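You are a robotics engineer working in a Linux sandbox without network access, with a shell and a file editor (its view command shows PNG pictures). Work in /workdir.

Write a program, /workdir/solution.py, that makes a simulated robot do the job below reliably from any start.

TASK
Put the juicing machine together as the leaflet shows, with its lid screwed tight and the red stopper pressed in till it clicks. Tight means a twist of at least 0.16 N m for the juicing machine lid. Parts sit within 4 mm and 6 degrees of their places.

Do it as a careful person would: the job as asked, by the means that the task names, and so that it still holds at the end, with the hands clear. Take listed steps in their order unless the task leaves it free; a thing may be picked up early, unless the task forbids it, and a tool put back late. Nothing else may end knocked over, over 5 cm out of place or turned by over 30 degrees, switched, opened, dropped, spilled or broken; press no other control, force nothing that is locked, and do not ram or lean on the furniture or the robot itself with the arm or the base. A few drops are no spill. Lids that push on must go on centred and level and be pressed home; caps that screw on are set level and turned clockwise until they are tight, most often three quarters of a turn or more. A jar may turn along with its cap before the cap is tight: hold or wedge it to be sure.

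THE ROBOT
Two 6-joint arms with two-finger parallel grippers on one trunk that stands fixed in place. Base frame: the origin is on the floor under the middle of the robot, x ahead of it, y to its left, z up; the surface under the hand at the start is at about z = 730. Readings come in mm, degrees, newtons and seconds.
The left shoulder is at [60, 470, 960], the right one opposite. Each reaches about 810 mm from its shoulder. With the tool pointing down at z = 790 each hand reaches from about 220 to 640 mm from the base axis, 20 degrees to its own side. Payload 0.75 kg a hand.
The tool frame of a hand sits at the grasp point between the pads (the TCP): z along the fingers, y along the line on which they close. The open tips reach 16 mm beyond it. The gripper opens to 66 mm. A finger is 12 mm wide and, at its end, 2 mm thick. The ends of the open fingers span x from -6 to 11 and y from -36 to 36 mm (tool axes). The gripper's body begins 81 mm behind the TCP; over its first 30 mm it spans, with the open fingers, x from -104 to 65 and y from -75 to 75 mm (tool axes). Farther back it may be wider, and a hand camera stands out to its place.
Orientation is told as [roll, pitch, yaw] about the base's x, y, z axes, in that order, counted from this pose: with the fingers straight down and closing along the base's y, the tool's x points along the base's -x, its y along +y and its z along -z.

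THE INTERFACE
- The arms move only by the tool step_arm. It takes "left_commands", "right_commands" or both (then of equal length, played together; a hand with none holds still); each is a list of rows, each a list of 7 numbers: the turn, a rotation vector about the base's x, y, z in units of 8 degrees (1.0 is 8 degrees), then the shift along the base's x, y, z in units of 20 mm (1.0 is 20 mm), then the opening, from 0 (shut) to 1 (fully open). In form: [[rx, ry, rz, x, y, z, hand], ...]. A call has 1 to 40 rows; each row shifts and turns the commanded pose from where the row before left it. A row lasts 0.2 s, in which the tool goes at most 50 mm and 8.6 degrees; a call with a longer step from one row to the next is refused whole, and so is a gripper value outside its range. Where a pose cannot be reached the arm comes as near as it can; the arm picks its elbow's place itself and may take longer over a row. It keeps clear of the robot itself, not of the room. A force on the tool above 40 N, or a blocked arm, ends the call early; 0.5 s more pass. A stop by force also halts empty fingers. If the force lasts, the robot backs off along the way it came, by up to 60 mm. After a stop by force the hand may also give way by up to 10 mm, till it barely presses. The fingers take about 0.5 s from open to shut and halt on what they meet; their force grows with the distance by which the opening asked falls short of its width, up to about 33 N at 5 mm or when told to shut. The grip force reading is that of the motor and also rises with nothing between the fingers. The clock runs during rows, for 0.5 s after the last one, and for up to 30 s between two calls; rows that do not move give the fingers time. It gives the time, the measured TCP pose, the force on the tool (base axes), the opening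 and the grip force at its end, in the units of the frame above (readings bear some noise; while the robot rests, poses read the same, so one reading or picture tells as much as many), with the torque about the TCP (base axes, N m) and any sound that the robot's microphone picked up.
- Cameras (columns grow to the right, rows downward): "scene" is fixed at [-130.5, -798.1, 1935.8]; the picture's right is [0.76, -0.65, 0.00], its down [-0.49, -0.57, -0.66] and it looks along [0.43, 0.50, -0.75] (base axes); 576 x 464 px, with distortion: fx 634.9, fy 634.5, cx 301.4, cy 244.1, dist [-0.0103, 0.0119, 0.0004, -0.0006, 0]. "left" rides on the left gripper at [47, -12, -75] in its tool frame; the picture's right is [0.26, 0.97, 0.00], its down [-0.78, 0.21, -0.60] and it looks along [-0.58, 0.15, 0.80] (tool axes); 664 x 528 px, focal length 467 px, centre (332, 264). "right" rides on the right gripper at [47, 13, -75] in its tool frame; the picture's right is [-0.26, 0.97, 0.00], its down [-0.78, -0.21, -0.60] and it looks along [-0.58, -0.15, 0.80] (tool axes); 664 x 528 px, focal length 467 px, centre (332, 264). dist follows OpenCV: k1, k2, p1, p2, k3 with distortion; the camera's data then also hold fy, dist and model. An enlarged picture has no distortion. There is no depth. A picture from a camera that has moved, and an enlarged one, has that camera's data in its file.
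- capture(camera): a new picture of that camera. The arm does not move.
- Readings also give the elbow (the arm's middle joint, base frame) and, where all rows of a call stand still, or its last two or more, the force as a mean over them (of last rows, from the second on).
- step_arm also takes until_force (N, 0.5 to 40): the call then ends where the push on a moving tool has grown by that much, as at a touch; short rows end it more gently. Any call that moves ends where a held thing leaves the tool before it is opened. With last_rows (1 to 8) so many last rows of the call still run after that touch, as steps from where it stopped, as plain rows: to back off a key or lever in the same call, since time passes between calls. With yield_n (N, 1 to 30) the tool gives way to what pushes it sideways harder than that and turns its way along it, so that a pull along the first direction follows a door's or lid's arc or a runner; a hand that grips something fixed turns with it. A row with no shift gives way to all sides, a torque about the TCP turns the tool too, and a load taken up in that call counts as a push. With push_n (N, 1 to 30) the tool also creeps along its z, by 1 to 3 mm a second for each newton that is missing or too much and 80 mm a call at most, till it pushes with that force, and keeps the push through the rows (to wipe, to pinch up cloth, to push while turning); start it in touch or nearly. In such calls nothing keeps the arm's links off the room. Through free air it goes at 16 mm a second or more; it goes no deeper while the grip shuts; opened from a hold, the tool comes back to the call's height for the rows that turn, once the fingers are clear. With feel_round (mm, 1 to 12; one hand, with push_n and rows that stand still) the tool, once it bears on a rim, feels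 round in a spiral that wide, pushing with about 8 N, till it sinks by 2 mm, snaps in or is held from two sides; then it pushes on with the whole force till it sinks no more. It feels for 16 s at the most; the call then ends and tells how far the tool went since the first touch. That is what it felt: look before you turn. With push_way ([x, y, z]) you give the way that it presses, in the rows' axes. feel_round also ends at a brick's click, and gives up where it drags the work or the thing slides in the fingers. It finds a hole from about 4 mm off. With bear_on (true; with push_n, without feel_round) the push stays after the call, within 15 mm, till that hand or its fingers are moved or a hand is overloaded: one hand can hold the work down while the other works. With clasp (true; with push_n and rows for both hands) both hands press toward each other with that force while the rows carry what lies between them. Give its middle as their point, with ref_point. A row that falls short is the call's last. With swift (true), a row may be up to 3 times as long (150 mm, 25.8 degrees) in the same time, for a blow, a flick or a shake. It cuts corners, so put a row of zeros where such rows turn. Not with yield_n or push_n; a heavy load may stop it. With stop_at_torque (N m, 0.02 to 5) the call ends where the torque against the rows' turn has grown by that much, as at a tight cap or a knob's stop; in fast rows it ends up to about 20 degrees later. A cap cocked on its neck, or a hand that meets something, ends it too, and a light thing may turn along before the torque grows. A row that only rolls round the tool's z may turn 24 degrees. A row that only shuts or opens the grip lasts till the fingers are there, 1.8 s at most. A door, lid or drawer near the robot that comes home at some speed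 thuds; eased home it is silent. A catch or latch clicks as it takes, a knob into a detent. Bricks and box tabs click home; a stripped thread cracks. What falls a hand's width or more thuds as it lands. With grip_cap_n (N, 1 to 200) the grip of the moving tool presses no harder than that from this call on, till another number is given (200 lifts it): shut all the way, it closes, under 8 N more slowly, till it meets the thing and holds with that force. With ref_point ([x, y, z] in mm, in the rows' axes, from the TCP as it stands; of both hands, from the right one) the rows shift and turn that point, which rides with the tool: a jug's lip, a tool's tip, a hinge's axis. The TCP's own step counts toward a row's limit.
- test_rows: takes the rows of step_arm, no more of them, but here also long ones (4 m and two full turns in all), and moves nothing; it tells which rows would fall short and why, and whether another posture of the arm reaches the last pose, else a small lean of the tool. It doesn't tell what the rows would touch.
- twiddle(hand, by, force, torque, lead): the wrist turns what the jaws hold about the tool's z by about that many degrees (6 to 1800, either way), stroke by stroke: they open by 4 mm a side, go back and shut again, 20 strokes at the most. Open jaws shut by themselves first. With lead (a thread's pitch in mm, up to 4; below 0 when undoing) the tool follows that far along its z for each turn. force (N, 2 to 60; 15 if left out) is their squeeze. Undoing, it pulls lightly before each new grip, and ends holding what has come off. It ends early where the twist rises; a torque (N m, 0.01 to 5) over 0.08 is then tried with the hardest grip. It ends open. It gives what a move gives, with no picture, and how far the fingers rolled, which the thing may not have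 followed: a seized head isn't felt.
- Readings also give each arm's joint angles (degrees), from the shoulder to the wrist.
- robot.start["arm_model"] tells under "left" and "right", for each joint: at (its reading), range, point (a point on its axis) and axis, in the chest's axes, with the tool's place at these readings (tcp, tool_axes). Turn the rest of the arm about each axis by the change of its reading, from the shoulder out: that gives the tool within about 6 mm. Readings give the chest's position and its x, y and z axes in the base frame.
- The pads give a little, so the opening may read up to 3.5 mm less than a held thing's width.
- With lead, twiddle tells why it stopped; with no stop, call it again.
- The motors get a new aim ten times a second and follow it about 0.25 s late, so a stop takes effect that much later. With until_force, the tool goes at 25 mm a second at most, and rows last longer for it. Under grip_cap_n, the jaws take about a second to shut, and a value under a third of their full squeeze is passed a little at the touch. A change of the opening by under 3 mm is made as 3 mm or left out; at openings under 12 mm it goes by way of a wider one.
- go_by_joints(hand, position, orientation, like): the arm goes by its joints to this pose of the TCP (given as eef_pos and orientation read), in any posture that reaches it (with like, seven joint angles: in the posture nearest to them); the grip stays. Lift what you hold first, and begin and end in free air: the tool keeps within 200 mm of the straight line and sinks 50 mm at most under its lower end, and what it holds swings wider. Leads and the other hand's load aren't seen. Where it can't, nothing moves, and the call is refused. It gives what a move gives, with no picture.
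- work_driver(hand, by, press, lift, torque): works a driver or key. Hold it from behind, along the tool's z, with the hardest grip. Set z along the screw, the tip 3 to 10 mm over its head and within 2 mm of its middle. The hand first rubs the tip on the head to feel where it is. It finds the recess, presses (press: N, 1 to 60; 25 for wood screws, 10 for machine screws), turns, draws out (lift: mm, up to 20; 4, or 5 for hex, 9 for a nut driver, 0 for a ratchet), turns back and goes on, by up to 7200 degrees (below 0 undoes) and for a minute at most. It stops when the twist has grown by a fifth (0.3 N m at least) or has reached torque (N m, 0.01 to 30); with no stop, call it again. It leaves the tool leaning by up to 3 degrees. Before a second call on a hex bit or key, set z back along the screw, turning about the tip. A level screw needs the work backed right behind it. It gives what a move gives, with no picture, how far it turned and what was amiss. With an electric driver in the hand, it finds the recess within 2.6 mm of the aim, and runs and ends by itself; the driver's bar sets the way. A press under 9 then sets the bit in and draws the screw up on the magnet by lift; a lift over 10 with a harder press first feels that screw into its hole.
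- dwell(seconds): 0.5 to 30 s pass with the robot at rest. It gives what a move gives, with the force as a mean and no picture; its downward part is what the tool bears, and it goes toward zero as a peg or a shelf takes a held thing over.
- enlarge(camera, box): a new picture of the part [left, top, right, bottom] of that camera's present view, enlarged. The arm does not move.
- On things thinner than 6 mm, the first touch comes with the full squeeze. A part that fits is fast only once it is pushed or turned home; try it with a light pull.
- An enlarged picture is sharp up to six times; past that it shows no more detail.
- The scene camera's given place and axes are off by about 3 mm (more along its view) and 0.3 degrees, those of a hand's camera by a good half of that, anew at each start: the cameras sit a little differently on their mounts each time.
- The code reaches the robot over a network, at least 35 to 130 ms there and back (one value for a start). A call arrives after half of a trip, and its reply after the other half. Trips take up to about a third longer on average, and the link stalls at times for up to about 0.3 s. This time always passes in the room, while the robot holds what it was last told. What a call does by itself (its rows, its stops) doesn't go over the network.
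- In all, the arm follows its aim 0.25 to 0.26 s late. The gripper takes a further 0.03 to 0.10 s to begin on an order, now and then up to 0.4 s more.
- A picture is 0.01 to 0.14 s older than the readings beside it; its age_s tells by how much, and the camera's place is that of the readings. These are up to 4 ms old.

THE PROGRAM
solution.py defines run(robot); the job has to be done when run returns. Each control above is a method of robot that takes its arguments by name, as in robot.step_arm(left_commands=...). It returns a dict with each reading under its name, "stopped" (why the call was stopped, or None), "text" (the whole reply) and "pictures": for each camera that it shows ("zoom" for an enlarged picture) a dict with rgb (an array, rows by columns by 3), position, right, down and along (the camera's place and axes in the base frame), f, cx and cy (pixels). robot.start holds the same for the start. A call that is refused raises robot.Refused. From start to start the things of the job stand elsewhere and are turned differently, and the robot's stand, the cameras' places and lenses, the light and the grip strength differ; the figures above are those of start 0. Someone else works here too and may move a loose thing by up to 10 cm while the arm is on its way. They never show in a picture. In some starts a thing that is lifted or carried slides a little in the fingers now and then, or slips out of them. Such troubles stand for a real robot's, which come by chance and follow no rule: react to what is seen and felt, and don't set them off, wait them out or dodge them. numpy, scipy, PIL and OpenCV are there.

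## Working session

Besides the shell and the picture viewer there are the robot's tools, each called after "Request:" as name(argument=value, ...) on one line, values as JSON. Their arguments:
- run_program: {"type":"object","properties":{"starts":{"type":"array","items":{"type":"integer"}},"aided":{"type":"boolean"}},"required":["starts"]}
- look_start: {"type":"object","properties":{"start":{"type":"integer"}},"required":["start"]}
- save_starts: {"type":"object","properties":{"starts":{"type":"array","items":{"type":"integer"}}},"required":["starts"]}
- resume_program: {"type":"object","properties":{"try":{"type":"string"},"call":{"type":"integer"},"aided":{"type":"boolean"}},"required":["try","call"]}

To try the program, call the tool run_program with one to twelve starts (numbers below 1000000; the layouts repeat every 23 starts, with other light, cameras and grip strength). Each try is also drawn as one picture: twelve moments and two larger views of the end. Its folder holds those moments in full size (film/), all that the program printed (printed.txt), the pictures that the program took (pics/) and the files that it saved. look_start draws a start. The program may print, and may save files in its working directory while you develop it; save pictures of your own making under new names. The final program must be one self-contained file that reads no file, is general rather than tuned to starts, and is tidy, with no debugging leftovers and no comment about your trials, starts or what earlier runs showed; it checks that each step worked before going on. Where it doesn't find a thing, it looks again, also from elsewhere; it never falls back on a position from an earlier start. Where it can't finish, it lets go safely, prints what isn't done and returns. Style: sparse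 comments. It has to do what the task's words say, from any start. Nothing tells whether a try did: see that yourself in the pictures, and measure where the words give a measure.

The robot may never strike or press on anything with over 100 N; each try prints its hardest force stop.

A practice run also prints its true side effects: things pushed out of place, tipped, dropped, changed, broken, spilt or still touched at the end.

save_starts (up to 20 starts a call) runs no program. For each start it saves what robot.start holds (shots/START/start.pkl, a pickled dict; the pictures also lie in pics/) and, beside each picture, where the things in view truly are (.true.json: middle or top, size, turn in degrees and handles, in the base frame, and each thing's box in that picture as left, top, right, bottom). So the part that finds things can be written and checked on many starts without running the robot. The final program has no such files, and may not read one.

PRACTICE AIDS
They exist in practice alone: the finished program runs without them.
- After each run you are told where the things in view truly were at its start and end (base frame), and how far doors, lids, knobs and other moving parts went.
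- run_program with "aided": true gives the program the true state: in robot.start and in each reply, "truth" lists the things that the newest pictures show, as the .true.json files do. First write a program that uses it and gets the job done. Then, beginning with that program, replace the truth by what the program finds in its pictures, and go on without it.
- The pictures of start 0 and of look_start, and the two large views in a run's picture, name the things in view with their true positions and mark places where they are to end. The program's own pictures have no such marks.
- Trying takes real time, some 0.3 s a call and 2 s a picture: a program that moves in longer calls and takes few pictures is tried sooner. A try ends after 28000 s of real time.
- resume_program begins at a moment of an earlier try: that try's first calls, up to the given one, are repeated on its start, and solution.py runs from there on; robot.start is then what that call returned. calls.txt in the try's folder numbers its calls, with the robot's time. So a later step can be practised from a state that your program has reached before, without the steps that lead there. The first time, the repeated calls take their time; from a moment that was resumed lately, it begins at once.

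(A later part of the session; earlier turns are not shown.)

```bash
cd /workdir; cat dev/p3_vision.py dev/p4_world.py
```

```text
# ---------------------------------------------------------------- pictures

class Picture:
    """A picture with its edge maps. Its pose has x to the right, y down and z along the view."""
    BINS = 8

    def __init__(self, data):
        self.f, self.centre = float(data["f"]), np.array([data["cx"], data["cy"]]) - 0.5
        axes = np.stack([data["right"], data["down"], data["along"]], 1)
        self.pose = frame(data["position"], Rotation.from_matrix(axes).as_matrix())
        self.rgb = np.ascontiguousarray(data["rgb"][..., :3])
        if data.get("dist") is not None:
            lens = np.array([[self.f, 0, self.centre[0]], [0, data.get("fy", self.f), self.centre[1]], [0, 0, 1]])
            plain = np.array([[self.f, 0, self.centre[0]], [0, self.f, self.centre[1]], [0, 0, 1]])
            self.rgb = cv2.undistort(self.rgb, lens, np.array(data["dist"], float), None, plain)
        self.size = np.array(self.rgb.shape[1::-1])
        level = cv2.GaussianBlur(np.log(self.rgb.astype(np.float32) + 25), (0, 0), 1.0)
        gx, gy = (cv2.Sobel(level, -1, i, 1 - i, scale=1 / 8) for i in (1, 0))
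        self.tensor = np.dstack([(gx * gx).sum(2), (gx * gy).sum(2), (gy * gy).sum(2)])
        self.grain = max(float(np.sqrt(np.median(self.tensor[..., 0] + self.tensor[..., 2]))), 0.004)
        self.ridges, self.maps = None, {}

    def project(self, pose, points):
        local = (points - pose[:3, 3]) @ pose[:3, :3]
        depth = np.maximum(local[..., 2], 1e-3)
        return self.centre + self.f * local[..., :2] / depth[..., None], local[..., 2]

    def rays(self, pose, pixels):
        flat = (np.asarray(pixels, float) - self.centre) / self.f
        return np.concatenate([flat, np.ones(flat.shape[:-1] + (1,))], -1) @ pose[:3, :3].T

    def inside(self, pixels, border=4):
        return ((pixels > border) & (pixels < self.size - 1 - border)).all(-1)

    def quality(self, strength):
        over = np.maximum(strength - 1.2 * self.grain, 0)
        return over / (over + 2.0 * self.grain)

    def crossings(self, pixels, normals, reach):
        """Offsets and qualities of the edges that cross each normal."""
        offsets = np.arange(-reach - 1, reach + 1.1, 1.0)
        along = normals[:, ::-1] * (1, -1)
        tensor = 0
        for slide in (-1.5, 0, 1.5):
            at = ((pixels + slide * along)[:, None] + offsets[:, None] * normals[:, None]).astype(np.float32)
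            tensor = tensor + cv2.remap(self.tensor, at[..., 0], at[..., 1], cv2.INTER_LINEAR) / 3
        nx, ny = normals[:, :1], normals[:, 1:]
        across = tensor[..., 0] * nx * nx + 2 * tensor[..., 1] * nx * ny + tensor[..., 2] * ny * ny
        strength = np.sqrt(np.maximum(across - 4 * (tensor[..., 0] + tensor[..., 2] - across), 0))
        before, here, after = strength[:, :-2], strength[:, 1:-1], strength[:, 2:]
        peak = (here >= before) & (here > after)
        fine = (after - before) / np.maximum(4 * here - 2 * before - 2 * after, 1e-9)
        quality = self.quality(here) * peak
        best = np.argsort(-quality, axis=1)[:, :4]
        return np.take_along_axis(offsets[1:-1] + fine * peak, best, 1), np.take_along_axis(quality, best, 1)

    def edge_map(self, blur):
        """For each direction, how near each pixel is to an edge; texture counts for little."""
        if self.ridges is None:
            xx, xy, yy = np.moveaxis(self.tensor, 2, 0)
            angle = 0.5 * np.arctan2(2 * xy, xx - yy)
            strength = np.sqrt(np.hypot(xx - yy, 2 * xy))
            rows, columns = np.indices(strength.shape, np.float32)
            dx, dy = np.cos(angle), np.sin(angle)
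            thin = np.ones(strength.shape, bool)
            for way in (-1, 1):
                thin &= strength >= cv2.remap(strength, columns + way * dx, rows + way * dy, cv2.INTER_LINEAR)
            weight, place = self.quality(strength) * thin, angle / np.pi * self.BINS
            half = self.BINS / 2
            self.ridges = [np.uint8(255 * weight * np.clip(1.6 - abs((place - k + half) % self.BINS - half) * 1.2, 0, 1))
                           for k in range(self.BINS)]
        if blur not in self.maps:
            maps = np.array([cv2.GaussianBlur(np.float32(ridge), (0, 0), blur) for ridge in self.ridges])
            maps = np.minimum(maps * np.float32(blur * 2.5 / 255), 1)
            maps -= maps.mean(0)
            maps[:, [0, -1]] = maps[:, :, [0, -1]] = 0
            self.maps[blur] = np.int8(np.round(127 * maps))
        return self.maps[blur]

    def match(self, pixels, normals, blur):
        """Edge evidence at the pixels (any leading axes) for edges with these normals."""
        maps = self.edge_map(blur)
        bins = np.round(np.arctan2(normals[..., 1], normals[..., 0]) / np.pi * self.BINS).astype(np.int32) % self.BINS
        x = np.clip(pixels[..., 0] + 0.5, 0, self.size[0] - 1).astype(np.int32)
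        y = np.clip(pixels[..., 1] + 0.5, 0, self.size[1] - 1).astype(np.int32)
        return maps.ravel()[(bins * self.size[1] + y) * self.size[0] + x] / np.float32(127)


class Edges:
    """The visible edge points of some bodies in one picture, and how they move with each body."""

    def __init__(self, picture, eye, bodies, screens, spacing=5.0, border=4):
        rows = []
        for owner, (shape, pose) in enumerate(bodies):
            middle = carry(pose, shape.middle)
            away = norm(middle - eye[:3, 3])
            pixel, depth = picture.project(eye, middle)
            if away > 2 * shape.size and (depth < 0 or not picture.inside(pixel, -2 * picture.f * shape.size / depth)):
                continue
            step = max(spacing * max(away, 100) / picture.f, 0.8)
            points, tangents, numbers = shape.edges(carry(inverse(pose), eye[:3, 3]), step)
            rows.append(np.c_[carry(pose, points), tangents @ pose[:3, :3].T, np.full(len(points), owner), numbers,
                              np.full(len(points), step), np.tile(pose[:3, 3], (len(points), 1))])
        rows = np.concatenate(rows) if rows else np.zeros((0, 12))
        pixels, depth = picture.project(eye, rows[:, :3])
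        rows = rows[(depth > 30) & picture.inside(pixels, border)]
        for shape, pose in screens:
            if len(rows):
                rows = rows[~shape.hides(pose, eye[:3, 3], rows[:, :3])]
        self.points, self.owner, self.number = rows[:, :3], rows[:, 6].astype(int), rows[:, 7].astype(int)
        self.pixels, self.depth = picture.project(eye, self.points)
        flat = (self.pixels - picture.centre) / picture.f
        slope = (eye[:3, :2].T - flat[:, :, None] * eye[:3, 2]) * (picture.f / self.depth)[:, None, None]
        tangents = np.einsum("nij,nj->ni", slope, rows[:, 3:6])
        length = np.linalg.norm(tangents, axis=1) + 1e-9
        self.normals = tangents[:, ::-1] * (1, -1) / length[:, None]
        self.scale = picture.f / self.depth
        self.length = rows[:, 8] * length / self.scale
        self.by_body = np.concatenate([slope, np.cross((self.points - rows[:, 9:])[:, None], slope)], 2)
        self.by_eye = -np.concatenate([slope, np.cross((self.points - eye[:3, 3])[:, None], slope)], 2)


def search(picture, edges, motion, rng, keep=6):
    """Likely values of unit-normal unknowns that shift the edge points by motion (points, 2, unknowns)."""
    chosen = rng.permutation(len(motion))[:450]
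    pixels, normals = edges.pixels[chosen].astype(np.float32), edges.normals[chosen]
    flat = motion[chosen].reshape(2 * len(chosen), -1)
    _, sizes, ways = np.linalg.svd(flat / np.sqrt(len(chosen)), full_matrices=False)
    ways, sizes = ways[sizes > 0.25], sizes[sizes > 0.25]
    if not len(sizes) or sizes[0] < 1.2:
        return [np.zeros(motion.shape[2])]
    shift = (flat @ ways.T).T.astype(np.float32)
    count = 4000 if sizes[0] > 12 else 700
    tries = rng.normal(size=(count, len(sizes))) * np.where(sizes > 0.2 * sizes[0], 1.2, 0.5)
    tries[0] = 0
    for blur in [6, 6, 3, 3, 1.5, 1.5, 1.5][0 if sizes[0] > 12 else 2 if sizes[0] > 4 else 4:]:
        at = pixels + (tries.astype(np.float32) @ shift).reshape(len(tries), -1, 2)
        score = picture.match(at, normals, blur).mean(1) - 0.002 * (tries ** 2).sum(1)
        best = []
        for i in np.argsort(-score)[:300]:
            if all(norm((tries[i] - other) * sizes) > 1.5 * blur for other in best):
                best.append(tries[i])
                if len(best) == 12:
                    break
        best = np.array(best)
        parents = best[(len(best) * rng.random(600) ** 2).astype(int)]
        tries = np.r_[best, parents + rng.normal(size=parents.shape) * np.minimum(0.45 * blur / sizes, 0.5)]
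    return [np.zeros(motion.shape[2])] + list(best[:keep] @ ways)


def settle(picture, edges, motion, start, prior, widths=(2.0, 1.4, 1.0, 0.8), reach=6):
    """Fits the edge points to the picture's edges, from this start, against a unit-normal prior at `prior`.

    Returns the unknowns, their information matrix, each point's support and the fit's merit.
    """
    rate = np.einsum("ni,nik->nk", edges.normals, motion)
    offsets, quality = picture.crossings(edges.pixels + motion @ start, edges.normals, reach)
    offsets = offsets + (rate @ start)[:, None]
    # The points of an edge share the model's error, so a whole edge counts as a few readings at most.
    edge = edges.owner * 100 + edges.number
    stretch = np.maximum(np.bincount(edge, edges.length)[edge] / 3, 15)
    noise = (0.3 ** 2 + (0.3 * edges.scale) ** 2) * np.maximum(stretch / np.maximum(edges.length, 0.05), 1)
    values = start
    for width in np.repeat(widths, 2):
        width = np.hypot(width, 0.22 * edges.scale)[:, None]
        weights = quality * np.exp(-0.5 * ((offsets - (rate @ values)[:, None]) / width) ** 2)
        share = weights / (weights.sum(1, keepdims=True) + 0.2)
        information = np.eye(len(start)) + rate.T @ (rate * (share.sum(1) / noise)[:, None])
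        values = np.linalg.solve(information, prior + rate.T @ ((share * offsets).sum(1) / noise))
    support = weights.max(1)
    merit = (support * np.minimum(edges.length * edges.scale, 8)).sum() / 12 - 0.5 * norm(values - prior) ** 2
    return values, information, support, merit
# ---------------------------------------------------------------- what is where

UPPER_ARM, FOREARM, WRIST = 305.9, 300.0, 200.0
JOINT_RANGE = np.array([(-170, 170), (-85, 78), (19, 160), (-168, 168), (20, 122), (-171, 171)])
SAG = np.array([0, -0.6, 0.15, 0, -1.0, 0])
FULL_GAP = 66.0
STRAY = spread(1.3, 0.25)
SEEN = 0.25


class Body:
    """A thing or camera with an estimated pose. Its six unknowns are a twist in its parent's axes."""

    def __init__(self, world, name, shape=None):
        self.name, self.shape = name, shape
        self.unknowns = world.allot(self, 6)
        self.parent = self.local = None
        self.vague = self.fallen = False

    @property
    def pose(self):
        return self.parent.pose @ self.local if self.parent else self.local

    @property
    def place(self):
        return self.pose[:3, 3]

    @property
    def middle(self):
        return carry(self.pose, self.shape.middle)

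    @property
    def lying(self):
        return tilt_of(self.pose) > 45

    def slope(self):
        """How the pose in the room moves with the unknowns of the whole world."""
        if not self.parent:
            return self.unknowns
        above = self.parent.pose
        return both(above[:3, :3]) @ self.unknowns + lever(self.place - above[:3, 3]) @ self.parent.slope()

    def absorb(self, change):
        if self.local is not None:
            self.local = twisted(self.local, self.unknowns @ change)


class Arm:
    """An arm whose joints are off their readings by fixed angles, and whose hand strays a little besides.

    Each joint's aim is its reading plus the lag, which friction or a push takes up, plus the sag.
    """

    def __init__(self, world, name, side):
        self.name, self.side = name, side
        self.shoulder = np.array([60.0, 470.0 * side, 960.0])
        self.unknowns = world.allot(self, 12)
        self.offsets, self.stray, self.lag = np.zeros((3, 6))
        self.sag, self.read, self.pose, self.load = SAG, None, None, None
        self.gap, self.opening = FULL_GAP, 1.0

    def joints(self, poses):
        wrist = poses[..., :3, 3] - WRIST * poses[..., :3, 2] - self.shoulder
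        cos = ((wrist ** 2).sum(-1) - UPPER_ARM ** 2 - FOREARM ** 2) / (2 * UPPER_ARM * FOREARM)
        bend = np.arccos(np.clip(cos, -1, 1))
        lift = np.arctan2(np.hypot(wrist[..., 0], wrist[..., 1]), wrist[..., 2]) \
            - np.arctan2(FOREARM * np.sin(bend), UPPER_ARM + FOREARM * np.cos(bend))
        waist = np.arctan2(wrist[..., 1], wrist[..., 0])
        rest = about("y", -(lift + bend) / DEG) @ about("z", -waist / DEG) @ poses[..., :3, :3]
        return np.stack([waist, lift, bend, np.arctan2(rest[..., 1, 2], rest[..., 0, 2]),
                         np.arccos(np.clip(rest[..., 2, 2], -1, 1)),
                         np.arctan2(rest[..., 2, 1], -rest[..., 2, 0])], -1) / DEG

    def chain(self, joints):
        """The frames after each of the six joints; the last one is the tool's."""
        frames, pose = [], frame(self.shoulder)
        for i, length in enumerate((0, 0, UPPER_ARM, 0, FOREARM, WRIST)):
            pose = pose @ frame((0, 0, length), about("zyyzyz"[i], joints[..., i]))
            frames.append(pose)
        return frames

    def refresh(self):
        self.frames = self.chain(self.joints(self.read) + self.offsets)
        self.pose = twisted(self.frames[5], self.stray)
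        self.place = self.pose[:3, 3]

    def reading_for(self, pose):
        return self.chain(self.joints(twisted(pose, -self.stray)) - self.offsets)[5]

    def slack(self, poses):
        """Degrees left to the nearest joint limit; below zero the pose is out of reach."""
        joints = self.joints(poses) - self.offsets
        return np.minimum(joints - JOINT_RANGE[:, 0], JOINT_RANGE[:, 1] - joints).min(-1)

    def jacobian(self):
        axes = np.array([pose[:3, i] for pose, i in zip(self.frames, (2, 1, 1, 2, 1, 2))])
        arms = self.place - np.array([pose[:3, 3] for pose in self.frames])
        return np.r_[np.cross(axes, arms).T, axes.T] * DEG

    def slope(self):
        return np.c_[self.jacobian(), np.eye(6)] @ self.unknowns

    def absorb(self, change):
        change = self.unknowns @ change
        self.offsets, self.stray = self.offsets + change[:6], self.stray + change[6:]
        self.refresh()

    def solids(self, pose=None):
        pose, frames = (self.pose, self.frames) if pose is None else (pose, self.chain(self.joints(pose)))
        fingers = [(shape, pose @ frame((0, side * self.gap / 2, 0))) for side, shape in FINGERS.items()]
        return fingers + [(PALM, pose), (LINK, frames[3]), (LINK, frames[1])]


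class World:
    """The Kalman filter over arms, cameras and things, and the looks that feed it."""
    UNKNOWNS = 2 * 12 + (3 + len(SHAPES) + 1) * 6

    def __init__(self, robot):
        self.robot, self.rng = robot, np.random.default_rng(0)
        self.members, self.used, self.heard, self.seen = [], 0, "", set()
        self.covariance = np.zeros((self.UNKNOWNS, self.UNKNOWNS))
        self.arms = {name: Arm(self, name, side) for name, side in (("left", 1), ("right", -1))}
        self.things = {name: Body(self, name, shape) for name, shape in SHAPES.items() if name != "tray"}
        self.things.update({name: Body(self, name, SHAPES["tray"]) for name in ("left tray", "right tray")})
        self.cameras = {name: Body(self, name) for name in ("scene", "left", "right")}
        self.lenses = {name: Picture(robot.start["pictures"][name]) for name in self.cameras}
        self.note(robot.start)
        self.put(self.cameras["scene"], self.lenses["scene"].pose, np.r_[3, 3, 6, np.full(3, 0.3 * DEG)])
        for name, arm in self.arms.items():
            self.add_noise(arm.unknowns.T, np.r_[1.2, 1.0, 1.2, 2.6, 2.0, 3.5, STRAY])
            mount = arm.pose @ inverse(arm.read) @ self.lenses[name].pose
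            self.put(self.cameras[name], mount, np.r_[1.5, 1.5, 3, np.full(3, 0.17 * DEG)], arm)
        self.mounts = {name: camera.local for name, camera in self.cameras.items()}

    def allot(self, member, count):
        self.members.append(member)
        self.used += count
        return np.eye(self.UNKNOWNS)[self.used - count:self.used]

    def other(self, arm):
        return next(other for other in self.arms.values() if other is not arm)

    def add_noise(self, ways, sigma):
        self.covariance += (ways * sigma) @ (ways * sigma).T

    def absorb(self, change):
        for member in self.members:
            member.absorb(change)

    def note(self, reply):
        self.heard += str(reply.get("heard", ""))
        for name, arm in self.arms.items():
            if name + "_eef_pos" in reply:
                axes = Rotation.from_euler("xyz", reply[name + "_orientation"], degrees=True).as_matrix()
                arm.gap, arm.force = reply[name + "_finger_gap"], np.array(reply[name + "_force"])
                self.moved(arm, frame(reply[name + "_eef_pos"], axes @ DOWN_POSE))

    def moved(self, arm, read):
        if arm.read is not None:
            way = norm(twist_between(arm.read, read) / spread(200, 50))
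            kept = np.exp(-way)
            fading = np.eye(self.UNKNOWNS) - (1 - kept) * arm.unknowns[6:].T @ arm.unknowns[6:]
            self.covariance = fading @ self.covariance @ fading.T
            self.add_noise(arm.unknowns.T, np.r_[np.full(6, 0.03 * np.sqrt(way)), STRAY * np.sqrt(1 - kept ** 2)])
            arm.stray = arm.stray * kept
        arm.read = read
        arm.refresh()

    def put(self, body, pose, sigma, parent=None):
        """Starts the estimate of a body afresh."""
        body.parent, body.local = parent, inverse(parent.pose) @ pose if parent else pose
        others = np.eye(self.UNKNOWNS) - body.unknowns.T @ body.unknowns
        self.covariance = others @ self.covariance @ others
        self.loosen(body, sigma)

    def loosen(self, body, sigma, pivot=None):
        """Adds doubt in the axes and about the origin of the pivot, a pose in the body's parent."""
        pivot = body.local if pivot is None else pivot
        body.vague = body.vague or max(sigma[:3]) >= 1
        self.add_noise(body.unknowns.T @ lever(body.local[:3, 3] - pivot[:3, 3]) @ both(pivot[:3, :3]), sigma)

    def relative_slope(self, body, other):
        if not other:
            return body.slope()
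        return both(other.pose[:3, :3]).T @ (body.slope() - lever(body.place - other.place) @ other.slope())

    def attach(self, body, parent):
        """From now on the body rides with the parent; None is the room."""
        pose, slope = body.pose, self.relative_slope(body, parent)
        change = np.eye(self.UNKNOWNS) + body.unknowns.T @ (slope - body.unknowns)
        self.covariance = change @ self.covariance @ change.T
        body.parent, body.local = parent, inverse(parent.pose) @ pose if parent else pose

    def clicked(self):
        return "click" in self.heard or "snap" in self.heard

    def known(self):
        return [body for body in self.things.values() if body.local is not None]

    def screens(self):
        return [(body.shape, body.pose) for body in self.known()] + sum((a.solids() for a in self.arms.values()), [])

    def shoot(self, name, point=None, width=None):
        """A new picture; with a point, enlarged until it is that wide there."""
        lens, reply = self.lenses[name], None
        if point is not None:
            pixel, depth = lens.project(self.cameras[name].pose, point)
            half = lens.size / 2 * np.clip(width * lens.f / max(depth, 1) / lens.size[1], 1 / 6, 1)
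            if half[0] < 0.4 * lens.size[0]:
                pixel = np.clip(pixel, half, lens.size - half)
                reply = self.robot.enlarge(camera=name, box=[int(v) for v in np.r_[pixel - half, pixel + half]])
        picture = Picture(reply["pictures"]["zoom"] if reply else self.robot.capture(camera=name)["pictures"][name])
        picture.camera = self.cameras[name]
        if name in self.arms:
            self.moved(self.arms[name], picture.pose @ inverse(self.mounts[name]))
        return picture

    def edges(self, picture, bodies):
        edges = Edges(picture, picture.camera.pose, [(body.shape, body.pose) for body in bodies], self.screens())
        motion = edges.by_eye @ picture.camera.slope()
        for owner, body in enumerate(bodies):
            mine = edges.owner == owner
            motion[mine] += edges.by_body[mine] @ body.slope()
        return edges, motion

    def fit(self, picture, bodies):
        """Updates the filter from the edges of these bodies. Returns the share found for each that should show."""
        edges, motion = self.edges(picture, bodies)
        missed = {body: 0.0 for i, body in enumerate(bodies) if (edges.owner == i).sum() >= 12}
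        if not missed:
            return {}
        scale = np.sqrt(np.abs(np.diag(self.covariance))) + 1e-5
        sizes, ways = np.linalg.eigh(self.covariance / np.outer(scale, scale))
        root = scale[:, None] * ways * np.sqrt(np.maximum(sizes, 0))
        flat = motion.reshape(-1, self.UNKNOWNS) @ root
        sizes, ways = np.linalg.eigh(flat.T @ flat)
        root = root @ ways[:, sizes > min(0.01, sizes.max() / 2)]
        motion, zero = motion @ root, np.zeros(root.shape[1])
        fits = sorted((settle(picture, edges, motion, start, zero)
                       for start in search(picture, edges, motion, self.rng)), key=lambda fit: -fit[3])
        values, information, support, merit = fits[0]
        rate = np.einsum("ni,nik->nk", edges.normals, motion) / np.maximum(3, 1.2 * edges.scale)[:, None]
        rival = max([fit[3] for fit in fits if np.mean((rate @ (fit[0] - values)) ** 2) > 1], default=-9)
        contrast = np.array([body.shape.contrast for body in bodies])
        if (support / contrast[edges.owner]).mean() < 0.2 or merit < 3 or merit - rival < 0.1 * merit + 1:
            return missed
        self.absorb(root @ values)
        while np.abs(motion @ values).max() > 12 and information is not None:
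            edges, motion = self.edges(picture, bodies)
            motion, zero = motion @ root, zero - values
            values, information, support, merit = settle(picture, edges, motion, 0 * zero, zero, (3, 2, 1.4, 1, 0.8), 8)
            self.absorb(root @ values)
        self.covariance -= root @ (np.eye(len(values)) - np.linalg.inv(information)) @ root.T
        return {body: support[edges.owner == i].mean() / contrast[i]
                for i, body in enumerate(bodies) if (edges.owner == i).sum() >= 12}

    def look(self, name, point=None, width=None):
        """Takes a picture and fits it: first all well-known things together, then the vague ones singly."""
        self.picture = self.shoot(name, point, width)
        for body in self.known():
            self.loosen(body, spread(0.04, (0.02, 0.02, 0)))
        vague = sorted((body for body in self.known() if body.vague), key=lambda body: -body.shape.size)
        found = self.fit(self.picture, [body for body in self.known() if not body.vague])
        for body in vague:
            found.update(self.fit(self.picture, [body]))
            body.vague = found.get(body, 0) < SEEN
        self.seen.update(body for body in found if found[body] >= SEEN)
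        return found
```

```bash
cd /workdir; cat dev/p5_motion.py
```

```text
# ---------------------------------------------------------------- moving

CAMERA = Shape([Hull(box((30, 65), (-25, 25), (-100, -65)))])
LEAFLET = Shape([Hull(box((205, 210), (-260, 220), (0, 260)))])
SKIN_STEP = 5.0
EASY_RANGE = JOINT_RANGE + [(10, -10), (10, -10), (17, -10), (10, -10), (10, -10), (10, -10)]
OUT_OF_REACH = "out of reach"
STIFFNESS = np.array([1170, 2400, 3700, 1100, 3000, 170])  # N mm for each degree that a joint lags


class Failure(Exception):
    """A step did not work out."""


def length_of(start, end):
    twist = twist_between(start, end)
    return max(norm(twist[:3]), norm(twist[3:]) / DEG * 5)


def beyond(across, above):
    """The distance from a block, given how far a point lies past its side and past its top."""
    return np.hypot(np.maximum(across, 0), np.maximum(above, 0)) + np.minimum(np.maximum(across, above), 0)


class Space:
    """The room as one arm has to mind it, with its jaws at some gap and with some load."""

    def __init__(self, world, arm, ignore=(), gap=None, busy=()):
        self.arm, other = arm, world.other(arm)
        fine = [(body.shape, body.pose) for body in world.known()
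                if body not in ignore and body.parent is not arm and "tray" not in body.name]
        coarse = [] if other in ignore else other.solids() + [solid for pose in busy for solid in other.solids(pose)]
        tray = world.things["left tray"]
        if tray.local is not None:
            coarse.append((LEAFLET, tray.pose))
        self.tree = cKDTree(np.concatenate([carry(pose, shape.skin(SKIN_STEP)) for shape, pose in fine]
                                           + [carry(pose, shape.skin(14.0)) for shape, pose in coarse]),
                            balanced_tree=False, compact_nodes=False)
        gap = arm.gap if gap is None else gap
        self.hand = np.concatenate([shape.skin(7.0) + (0, side * gap / 2, 0) for side, shape in FINGERS.items()]
                                   + [PALM.skin(11.0), CAMERA.skin(11.0)])
        if arm.load and arm.load not in ignore:
            self.hand = np.r_[self.hand, carry(arm.load.local, arm.load.shape.skin(8.0))]

    def clearance(self, joints, enough=30.0):
        frames = self.arm.chain(np.atleast_2d(joints))
        points = np.concatenate([skin @ pose[:, :3, :3].transpose(0, 2, 1) + pose[:, None, :3, 3]
                                 for skin, pose in ((self.hand, frames[5]), (LINK.skin(25.0), frames[3]))], 1)
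        distance = self.tree.query(points, distance_upper_bound=enough)[0]
        x, y, z = np.moveaxis(points, 2, 0)
        stand, pedestal = beyond(x - 177, z - 837), beyond(np.hypot(x - 60, np.abs(y) - 470) - 120, z - 880)
        return np.minimum(np.min([distance, z - TABLE + 3, stand, pedestal], axis=(0, 2)), enough)

    def cost(self, *stations, margin=16.0):
        """How awkward each way of working is, given the tool poses that it takes; infinite if it cannot be done."""
        slack = np.min([self.arm.slack(poses) for poses in stations], axis=0)
        cost = np.where(slack > 2, (np.maximum(14 - slack, 0) / 5) ** 2, np.inf)
        fit = np.isfinite(cost)
        if fit.any():
            clear = np.min([self.clearance(self.arm.joints(poses[fit]), margin) for poses in stations], axis=0)
            squeeze = ((margin - clear) / 5) ** 2 + np.maximum(margin - 11 - clear, 0) ** 2
            cost[fit] += np.where(clear > margin - 14, squeeze, np.inf)
        return cost

    def swept(self, start, end):
        count = int((np.abs(end - start) * (10, 10, 8, 3, 4, 2.2)).max() / 18) + 2
        return np.linspace(start, end, count)

    def way_out(self, joints, margin):
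        """Joint angles that lead straight out of a tight spot, as far as that helps."""
        arm, pose = self.arm, self.arm.chain(joints)[5]
        best = self.clearance(joints, margin)[0], joints[None]
        inward = unit((arm.shoulder - pose[:3, 3]) * (1, 1, 0))
        for way in (UP, -pose[:3, 2], unit(UP + 0.4 * inward), inward):
            if best[0] >= margin:
                break
            poses = shifted(pose, np.arange(0, 170, 12)[:, None] * way)
            path = arm.joints(poses)
            clear = self.clearance(path, margin)
            usable = np.cumprod((clear > clear[0] - 2) & (arm.slack(poses) > min(arm.slack(pose) - 1, 7)))
            last = (clear * usable).argmax()
            if clear[last] > best[0] + 1:
                best = clear[last], path[:last + 1]
        return best[1]

    def route(self, start, end, rng, margin):
        """Joint angles from start to end along which everything keeps clear; None if there are none."""
        arm = self.arm
        leaving, entering = self.way_out(start, margin), self.way_out(end, margin)
        start, end = leaving[-1], entering[-1]
        ends = self.clearance([start, end], margin)
        between = arm.chain(start + rng.choice([0, 0, 0.25, 0.5, 0.75, 1, 1], (90, 1)) * (end - start))[5]
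        back = between[:, :3, 3] - arm.shoulder
        back = -back / np.linalg.norm(back, axis=1)[:, None] * (1, 1, 0) * rng.random((90, 1)) ** 2 * 220
        detours = arm.joints(shifted(between, back + UP * rng.random((90, 1)) ** 1.5 * 260 + rng.normal(0, 20, (90, 3))))
        detours = np.clip(detours - arm.offsets, *EASY_RANGE.T) + arm.offsets
        nodes = np.r_[[start, end], detours[self.clearance(detours, margin) >= margin]]
        cost = np.linalg.norm((nodes[:, None] - nodes) * (3, 3, 2, 1, 1, 0.7), axis=2) + 8
        passed = {}
        for _ in range(250):
            before = dijkstra(cost, indices=1, return_predecessors=True)[1]
            if before[0] < 0:
                break
            path = [0]
            while path[-1] != 1:
                path.append(before[path[-1]])
            for i, j in zip(path, path[1:]):
                if (i, j) not in passed:
                    sweep = self.swept(nodes[i], nodes[j])
                    steps = np.arange(len(sweep))
                    needed = np.minimum(ends[0] - 1.5 + 2 * steps if i == 0 else margin,
                                        ends[1] - 1.5 + 2 * steps[::-1] if j == 1 else margin)
                    passed[i, j] = (self.clearance(sweep, margin) >= np.minimum(needed, margin)).all()
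                if not passed[i, j]:
                    cost[i, j] = cost[j, i] = 0
                    break
            else:
                legs = [self.swept(nodes[i], nodes[j])[1:] for i, j in zip(path, path[1:])]
                return np.concatenate([leaving[1:], *legs, entering[-2::-1]])
        return None


class Mover:
    """Moves the hands to true poses."""

    def __init__(self, world):
        self.world, self.robot = world, world.robot

    def play(self, arm, rows, **options):
        self.world.seen.clear()
        for first in range(0, len(rows), 40):
            reply = self.robot.step_arm(**{arm.name + "_commands": rows[first:first + 40]}, **options)
            self.world.note(reply)
            if OUT_OF_REACH in reply["text"]:
                reply = dict(reply, stopped=OUT_OF_REACH)
            if reply["stopped"]:
                break
        return reply

    def command(self, arm, aims, rest=1, **options):
        """Sends the joints' aims, one a row, and notes how far the joints end up behind the last one."""
        poses = arm.chain(np.r_[[arm.joints(arm.read) + arm.lag], aims] + arm.sag)[5]
        steps = [twist_between(*pair) for pair in zip(poses, poses[1:])] + [np.zeros(6)] * rest
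        reply = self.play(arm, [[*(step[3:] / DEG / 8).tolist(), *(step[:3] / 20).tolist(), arm.opening]
                                for step in steps], **options)
        arm.lag = np.zeros(6) if reply["stopped"] else aims[-1] - arm.joints(arm.read)
        return reply

    def drive(self, arm, path, touching=False, **options):
        """Goes through these joint readings, aiming each joint ahead by what its friction holds back."""
        start, lag, aims = arm.joints(arm.read), arm.lag, []
        steps = np.diff(np.r_[[start], path], axis=0)
        for joints, step in zip(path, steps):
            wrist = arm.chain(joints)[4][:2, 3] - arm.shoulder[:2]
            band = np.array([0.1, 0.33 + 0.001 * norm(wrist), 0.3, 0.18, 0.2, 0.1])
            lag = np.clip(lag + 6 * step, -band, band)
            aims.append(joints + lag)
        reply = self.command(arm, aims, **options)
        if not touching and not reply["stopped"]:
            # A joint that went one way all along lags by its whole friction band; the rest is sag.
            moved = arm.joints(arm.read) - start
            one_way = (np.abs(moved) > 0.15) & (np.abs(steps).sum(0) < np.abs(steps.sum(0)) + 0.2)
            lag = np.where(one_way, np.sign(moved) * band, np.clip(arm.lag, -band, band))
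            arm.sag, arm.lag = arm.sag + arm.lag - lag, lag
        return reply

    def strain(self, arm, pose, force, rows=4):
        """Aims beyond the pose by as much as it takes to exert this force there."""
        now = arm.joints(arm.read)
        lag = arm.joints(arm.reading_for(pose)) - now + force @ arm.jacobian()[:3] / DEG / STIFFNESS
        lag[0] = np.clip(lag[0], -6.5, 6.5)
        rows = max(rows, int(np.abs(lag - arm.lag).max() / 1.5) + 1)
        return self.command(arm, now + np.linspace(arm.lag, lag, rows + 1)[1:])

    def follow(self, arm, poses, speed, **options):
        """Leads the hand through the poses, gently at both ends; speed is in mm a second."""
        path = [arm.read] + [arm.reading_for(pose) for pose in poses]
        marks = np.cumsum([0] + [length_of(a, b) + 1e-6 for a, b in zip(path, path[1:])])
        count = int(marks[-1] / (0.2 * speed)) + 1
        if count > 2:
            count += 2
        pace = np.minimum(np.minimum(np.arange(count), np.arange(count)[::-1]) + 1, 3)
        joints = []
        for place in np.interp(np.cumsum(pace) / pace.sum() * marks[-1], marks, np.arange(len(path))):
            i = min(int(place), len(path) - 2)
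            joints.append(arm.joints(twisted(path[i], twist_between(path[i], path[i + 1]) * (place - i))))
        return self.drive(arm, joints, **options)

    def straight(self, arm, pose, speed=80.0, **options):
        count = int(length_of(arm.pose, pose) / 25) + 1
        twist = twist_between(arm.pose, pose)
        return self.follow(arm, [twisted(arm.pose, twist * (i + 1) / count) for i in range(count)], speed, **options)

    def nudge(self, arm, pose, point, rows=1, **options):
        """A short move that gets one point right, and spares the large joints small steps as they stick."""
        weigh = lever(point - arm.place) / spread(0.2, 0.7)[:, None]
        rates, miss = weigh @ arm.jacobian(), weigh @ twist_between(arm.pose, pose)
        moving = np.abs(np.linalg.solve(rates, miss)) >= (0.15, 0.7, 0, 0, 0, 0)
        change = np.linalg.lstsq(rates * moving, miss, rcond=1e-6)[0]
        return self.drive(arm, [arm.joints(arm.read) + change * (i + 1) / rows for i in range(rows)], **options)

    def reach(self, arm, pose, within=1.0, point=None, speed=80.0):
        """Goes straight to the pose, and corrects what the soft joints leave over."""
        local = np.zeros(3) if point is None else carry(inverse(arm.pose), point)
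        if length_of(arm.pose, pose) > 15:
            self.check(arm, self.straight(arm, pose, speed))
        for _ in range(4):
            turn_left = norm(twist_between(arm.pose, pose)[3:]) / DEG
            if norm((carry(pose, local) - carry(arm.pose, local)) * (1, 1, 0.5)) < within and turn_left < 1 + within / 2:
                break
            self.check(arm, self.nudge(arm, pose, carry(arm.pose, local)))
        if norm(arm.place - pose[:3, 3]) > 7:
            raise Failure(f"the {arm.name} hand falls short")

    def travel(self, arm, pose):
        """Goes to the pose round whatever is in the way, the slower the narrower the way is."""
        space = Space(self.world, arm)
        for margin in (18, 18, 13, 13, 9):
            joints = space.route(arm.joints(arm.pose), arm.joints(pose), self.world.rng, margin)
            if joints is not None:
                arm.sag = (arm.sag + SAG) / 2
                reply = self.follow(arm, list(arm.chain(joints)[5]), margin * (7 if arm.load else 9))
                if reply["stopped"] != OUT_OF_REACH:
                    return self.check(arm, reply)
        raise Failure(f"no free way for the {arm.name} hand")

    def check(self, arm, reply):
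        if reply["stopped"]:
            raise Failure(f"the {arm.name} arm was {reply['stopped']}")

    def relax(self, arm):
        """Takes back whatever push the arm exerts, so that it does not spring when let free."""
        self.strain(arm, arm.pose, np.zeros(3), 2)

    def roll(self, arm, step, count, lead=0.0, **options):
        """Turns the upright hand clockwise by some steps of its last joint; it sinks by the lead for each degree."""
        rate = np.linalg.solve(arm.jacobian(), [0, 0, -lead, 0, 0, 0]) + (0, 0, 0, 0, 0, 1)
        aims = arm.joints(arm.read) + arm.lag + np.arange(1, count + 1)[:, None] * step * rate
        return self.command(arm, aims, **options)

    def jaws(self, arm, gap, **options):
        arm.opening = float(np.clip(gap / FULL_GAP, 0, 1))
        return self.play(arm, [[0] * 6 + [arm.opening]] * 2, **options)


def viewpoint(arm, target, heading, dip, distance):
    """The tool pose from which the hand's camera sees the target between the open fingers."""
    axes = about("z", heading) @ about("y", dip - 60) @ DOWN_POSE
    sight = axes @ unit((-0.5, 0.13 * arm.side, 0.866))
    return frame(target - distance * sight - axes @ (47, -12 * arm.side, -75), axes)
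```

```bash
cd /workdir; cat dev/p6_find.py
```

```text
# ---------------------------------------------------------------- finding things

# Colours as log green, log red over green and log green over blue.
PAINT = {"beaker": (5.1, -0.08, 0.0), "cup": (4.2, -0.05, -0.02), "sieve": (4.8, 0.6, 0.7), "bowl": (4.7, -0.13, -0.03),
         "seal": (4.8, 0.6, 0.7), "cage": (4.85, -0.37, 0.5), "strainer": (4.3, -0.04, -0.02), "auger": (4.3, 0.31, 0.26),
         "lid": (4.6, -0.1, -0.03), "hopper": (5.25, 0.0, 0.06), "pusher": (4.15, -0.03, -0.01),
         "stopper": (4.15, 1.1, 0.03), "left tray": (4.85, -0.28, 0.0), "right tray": (4.85, -0.28, 0.0)}
KEYED = ("base", "bowl", "left tray", "right tray")


class View:
    """A picture kept together with the pose that its camera had beside an anchor, a thing at rest."""

    def __init__(self, world, picture, anchor):
        self.picture, self.anchor = picture, anchor
        self.local = inverse(anchor.pose) @ picture.camera.pose
        level = np.log(cv2.blur(picture.rgb, (3, 3)).astype(np.float32) + 12)
        self.tint = np.dstack([level[..., 1], level[..., 0] - level[..., 1], level[..., 1] - level[..., 2]])
        cells = np.moveaxis(np.indices(picture.size // 8 + 1), 0, 2).reshape(-1, 2) * 8 + 4
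        far = self.eye[:3, 3] + 3000 * picture.rays(self.eye, cells)
        hidden = np.any([shape.hides(pose, self.eye[:3, 3], far)
                         for arm in world.arms.values() for shape, pose in arm.solids()], axis=0)
        self.free = ~hidden.reshape(picture.size // 8 + 1)

    @property
    def eye(self):
        return self.anchor.pose @ self.local

    def sample(self, poses, points):
        pixels, depth = self.picture.project(self.eye, points @ poses[:, :3, :3].transpose(0, 2, 1) + poses[:, None, :3, 3])
        whole = np.clip(pixels, 0, self.picture.size - 1).astype(np.int32)
        return pixels, whole, self.picture.inside(pixels) & (depth > 40) & self.free[whole[..., 0] // 8, whole[..., 1] // 8]

    def evidence(self, body, poses, coarse):
        """How well the body would explain the picture at each pose, and how much of it would show."""
        shape, rng = body.shape, np.random.default_rng(0)
        score, shown = np.zeros((2, len(poses)))
        middles, depth = self.picture.project(self.eye, poses[:, :3, :3] @ shape.middle + poses[:, :3, 3])
        chosen = (depth > 60) & self.picture.inside(middles, -40)
        if not chosen.any():
            return score, shown
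        poses = poses[chosen]
        eyes = np.einsum("nji,nj->ni", poses[:, :3, :3], self.eye[:3, 3] - poses[:, :3, 3])
        if body.name not in KEYED:
            poses = poses @ spun(np.arctan2(eyes[:, 1], eyes[:, 0]) / DEG)
            eyes = np.c_[np.hypot(eyes[:, 0], eyes[:, 1]), 0 * eyes[:, 0], eyes[:, 2]]
        eye = np.median(eyes, axis=0)
        points, tangents, _ = shape.edges(eye, shape.size / 20)
        seen = rng.permutation(np.flatnonzero(~shape.hides(frame(), eye, points)))[:50 if coarse else 250]
        pixels, _, free = self.sample(poses, points[seen])
        along = self.sample(poses, points[seen] + tangents[seen])[0] - pixels
        blur = (3 if self.picture.f / np.median(depth[chosen]) < 1.3 else 6) if coarse else 1.5
        edge = self.picture.match(pixels, along[..., ::-1] * (1, -1), blur) * (blur / 1.5) ** 0.5
        score[chosen], shown[chosen] = (edge * free).mean(1), free.mean(1)
        if body.name in PAINT:
            points = rng.permutation(shape.skin(SKIN_STEP))[:120]
            _, whole, free = self.sample(poses, points[~shape.hides(frame(), eye, points)][:16 if coarse else 60])
            tolerance = np.r_[0.45, 0.09 + 0.2 * np.abs(PAINT[body.name][1:])]
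            off = ((self.tint[whole[..., 1], whole[..., 0]] - PAINT[body.name]) / tolerance) ** 2
            weight = {"stopper": 1.5, "seal": 0.6}.get(body.name, 0.3)
            score[chosen] += weight * ((np.exp(-0.5 * off.sum(2)) - 0.3) * free).mean(1)
        return score, shown


def postures(body):
    """The tilts at which the body can rest, the usual one first."""
    return (90, 180) if body.name == "stopper" else (0,) if body.name in KEYED else (0, 85)


def resting(body, tilt=None):
    """The body's pose over the point on which it rests."""
    tilt = postures(body)[0] if tilt is None else tilt
    pose = frame(axes=about("y", tilt)) @ frame(-UP * body.shape.middle)
    return shifted(pose, -UP * carry(pose, body.shape.corners)[:, 2].min())


def floor_under(world, points):
    height = np.full(len(points), TABLE)
    for tray in (world.things["left tray"], world.things["right tray"]):
        if tray.local is not None:
            height[(np.abs(carry(inverse(tray.pose), points)[:, :2]) < (172, 157)).all(1)] = TRAY
    return height


def grid(xs, ys, step, turns=(0,)):
    return np.stack(np.meshgrid(np.arange(*xs, step), np.arange(*ys, step), turns), 3).reshape(-1, 3)


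def likeliest(world, body, views, xs, ys, tilt=None):
    """The resting pose within these bounds that best explains the views, with its score."""
    large, posture = body.name == "base" or "tray" in body.name, resting(body, tilt)
    lying = 45 < tilt_of(posture) < 135
    if large:
        heading = 0 if body.local is None else bearing(body.pose[:3, 0])
        spots = grid(xs, ys, 6.0, heading + np.arange(-6, 7, 3))
        rounds = [(6, 2, range(-4, 5)), (2, 1, (-0.5, 0, 0.5))]
    elif lying:
        spots = grid(xs, ys, 6.0, range(0, 360, 45))
        rounds = [(12, 3, range(0, 360, 15)), (3, 1, (-8, -4, 0, 4, 8))]
    else:
        spots = grid(xs, ys, 5.0)
        rounds = [(6, 1.5, [0])] + [(0, 1, range(0, 360, 2)), (2, 1, (-2, -1, 0, 1, 2))] * (body.name in KEYED)

    def rate(spots, coarse):
        points = spots * (1, 1, 0)
        points[:, 2] = TABLE if large else floor_under(world, points)
        poses, scores = frame(points, about("z", spots[:, 2])) @ posture, np.zeros(len(spots))
        for group in [spots[:, 2] == angle for angle in np.unique(spots[:, 2])] if lying else [slice(None)]:
            score, shown = np.sum([view.evidence(body, poses[group], coarse) for view in views], axis=0)
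            scores[group] = score / (shown + 0.6)
        return scores, poses

    for other in world.known():
        if other is not body and "tray" not in other.name and not other.parent and not large:
            centre = other.middle if other.lying else other.place
            taken = np.linalg.norm(spots[:, :2] - centre[:2], axis=1) < min(other.shape.radius, 60)
            if other.name == "base":
                taken |= (np.abs(carry(inverse(other.pose), spots * (1, 1, 0))[:, :2] + (90, 0)) < (60, 115)).all(1)
            spots = spots[~taken]
    rough, results = rate(spots, True)[0], []
    for _ in range(3):
        spot = spots[rough.argmax()]
        rough[np.linalg.norm((spots - spot)[:, :2], axis=1) < 20] = -1
        for reach, step, turns in rounds:
            near = spot + grid((-reach, reach + 0.1), (-reach, reach + 0.1), step, turns)
            scores, poses = rate(near, False)
            spot = near[scores.argmax()]
        results.append((poses[scores.argmax()], scores.max()))
    return max(results, key=lambda result: result[1])
```

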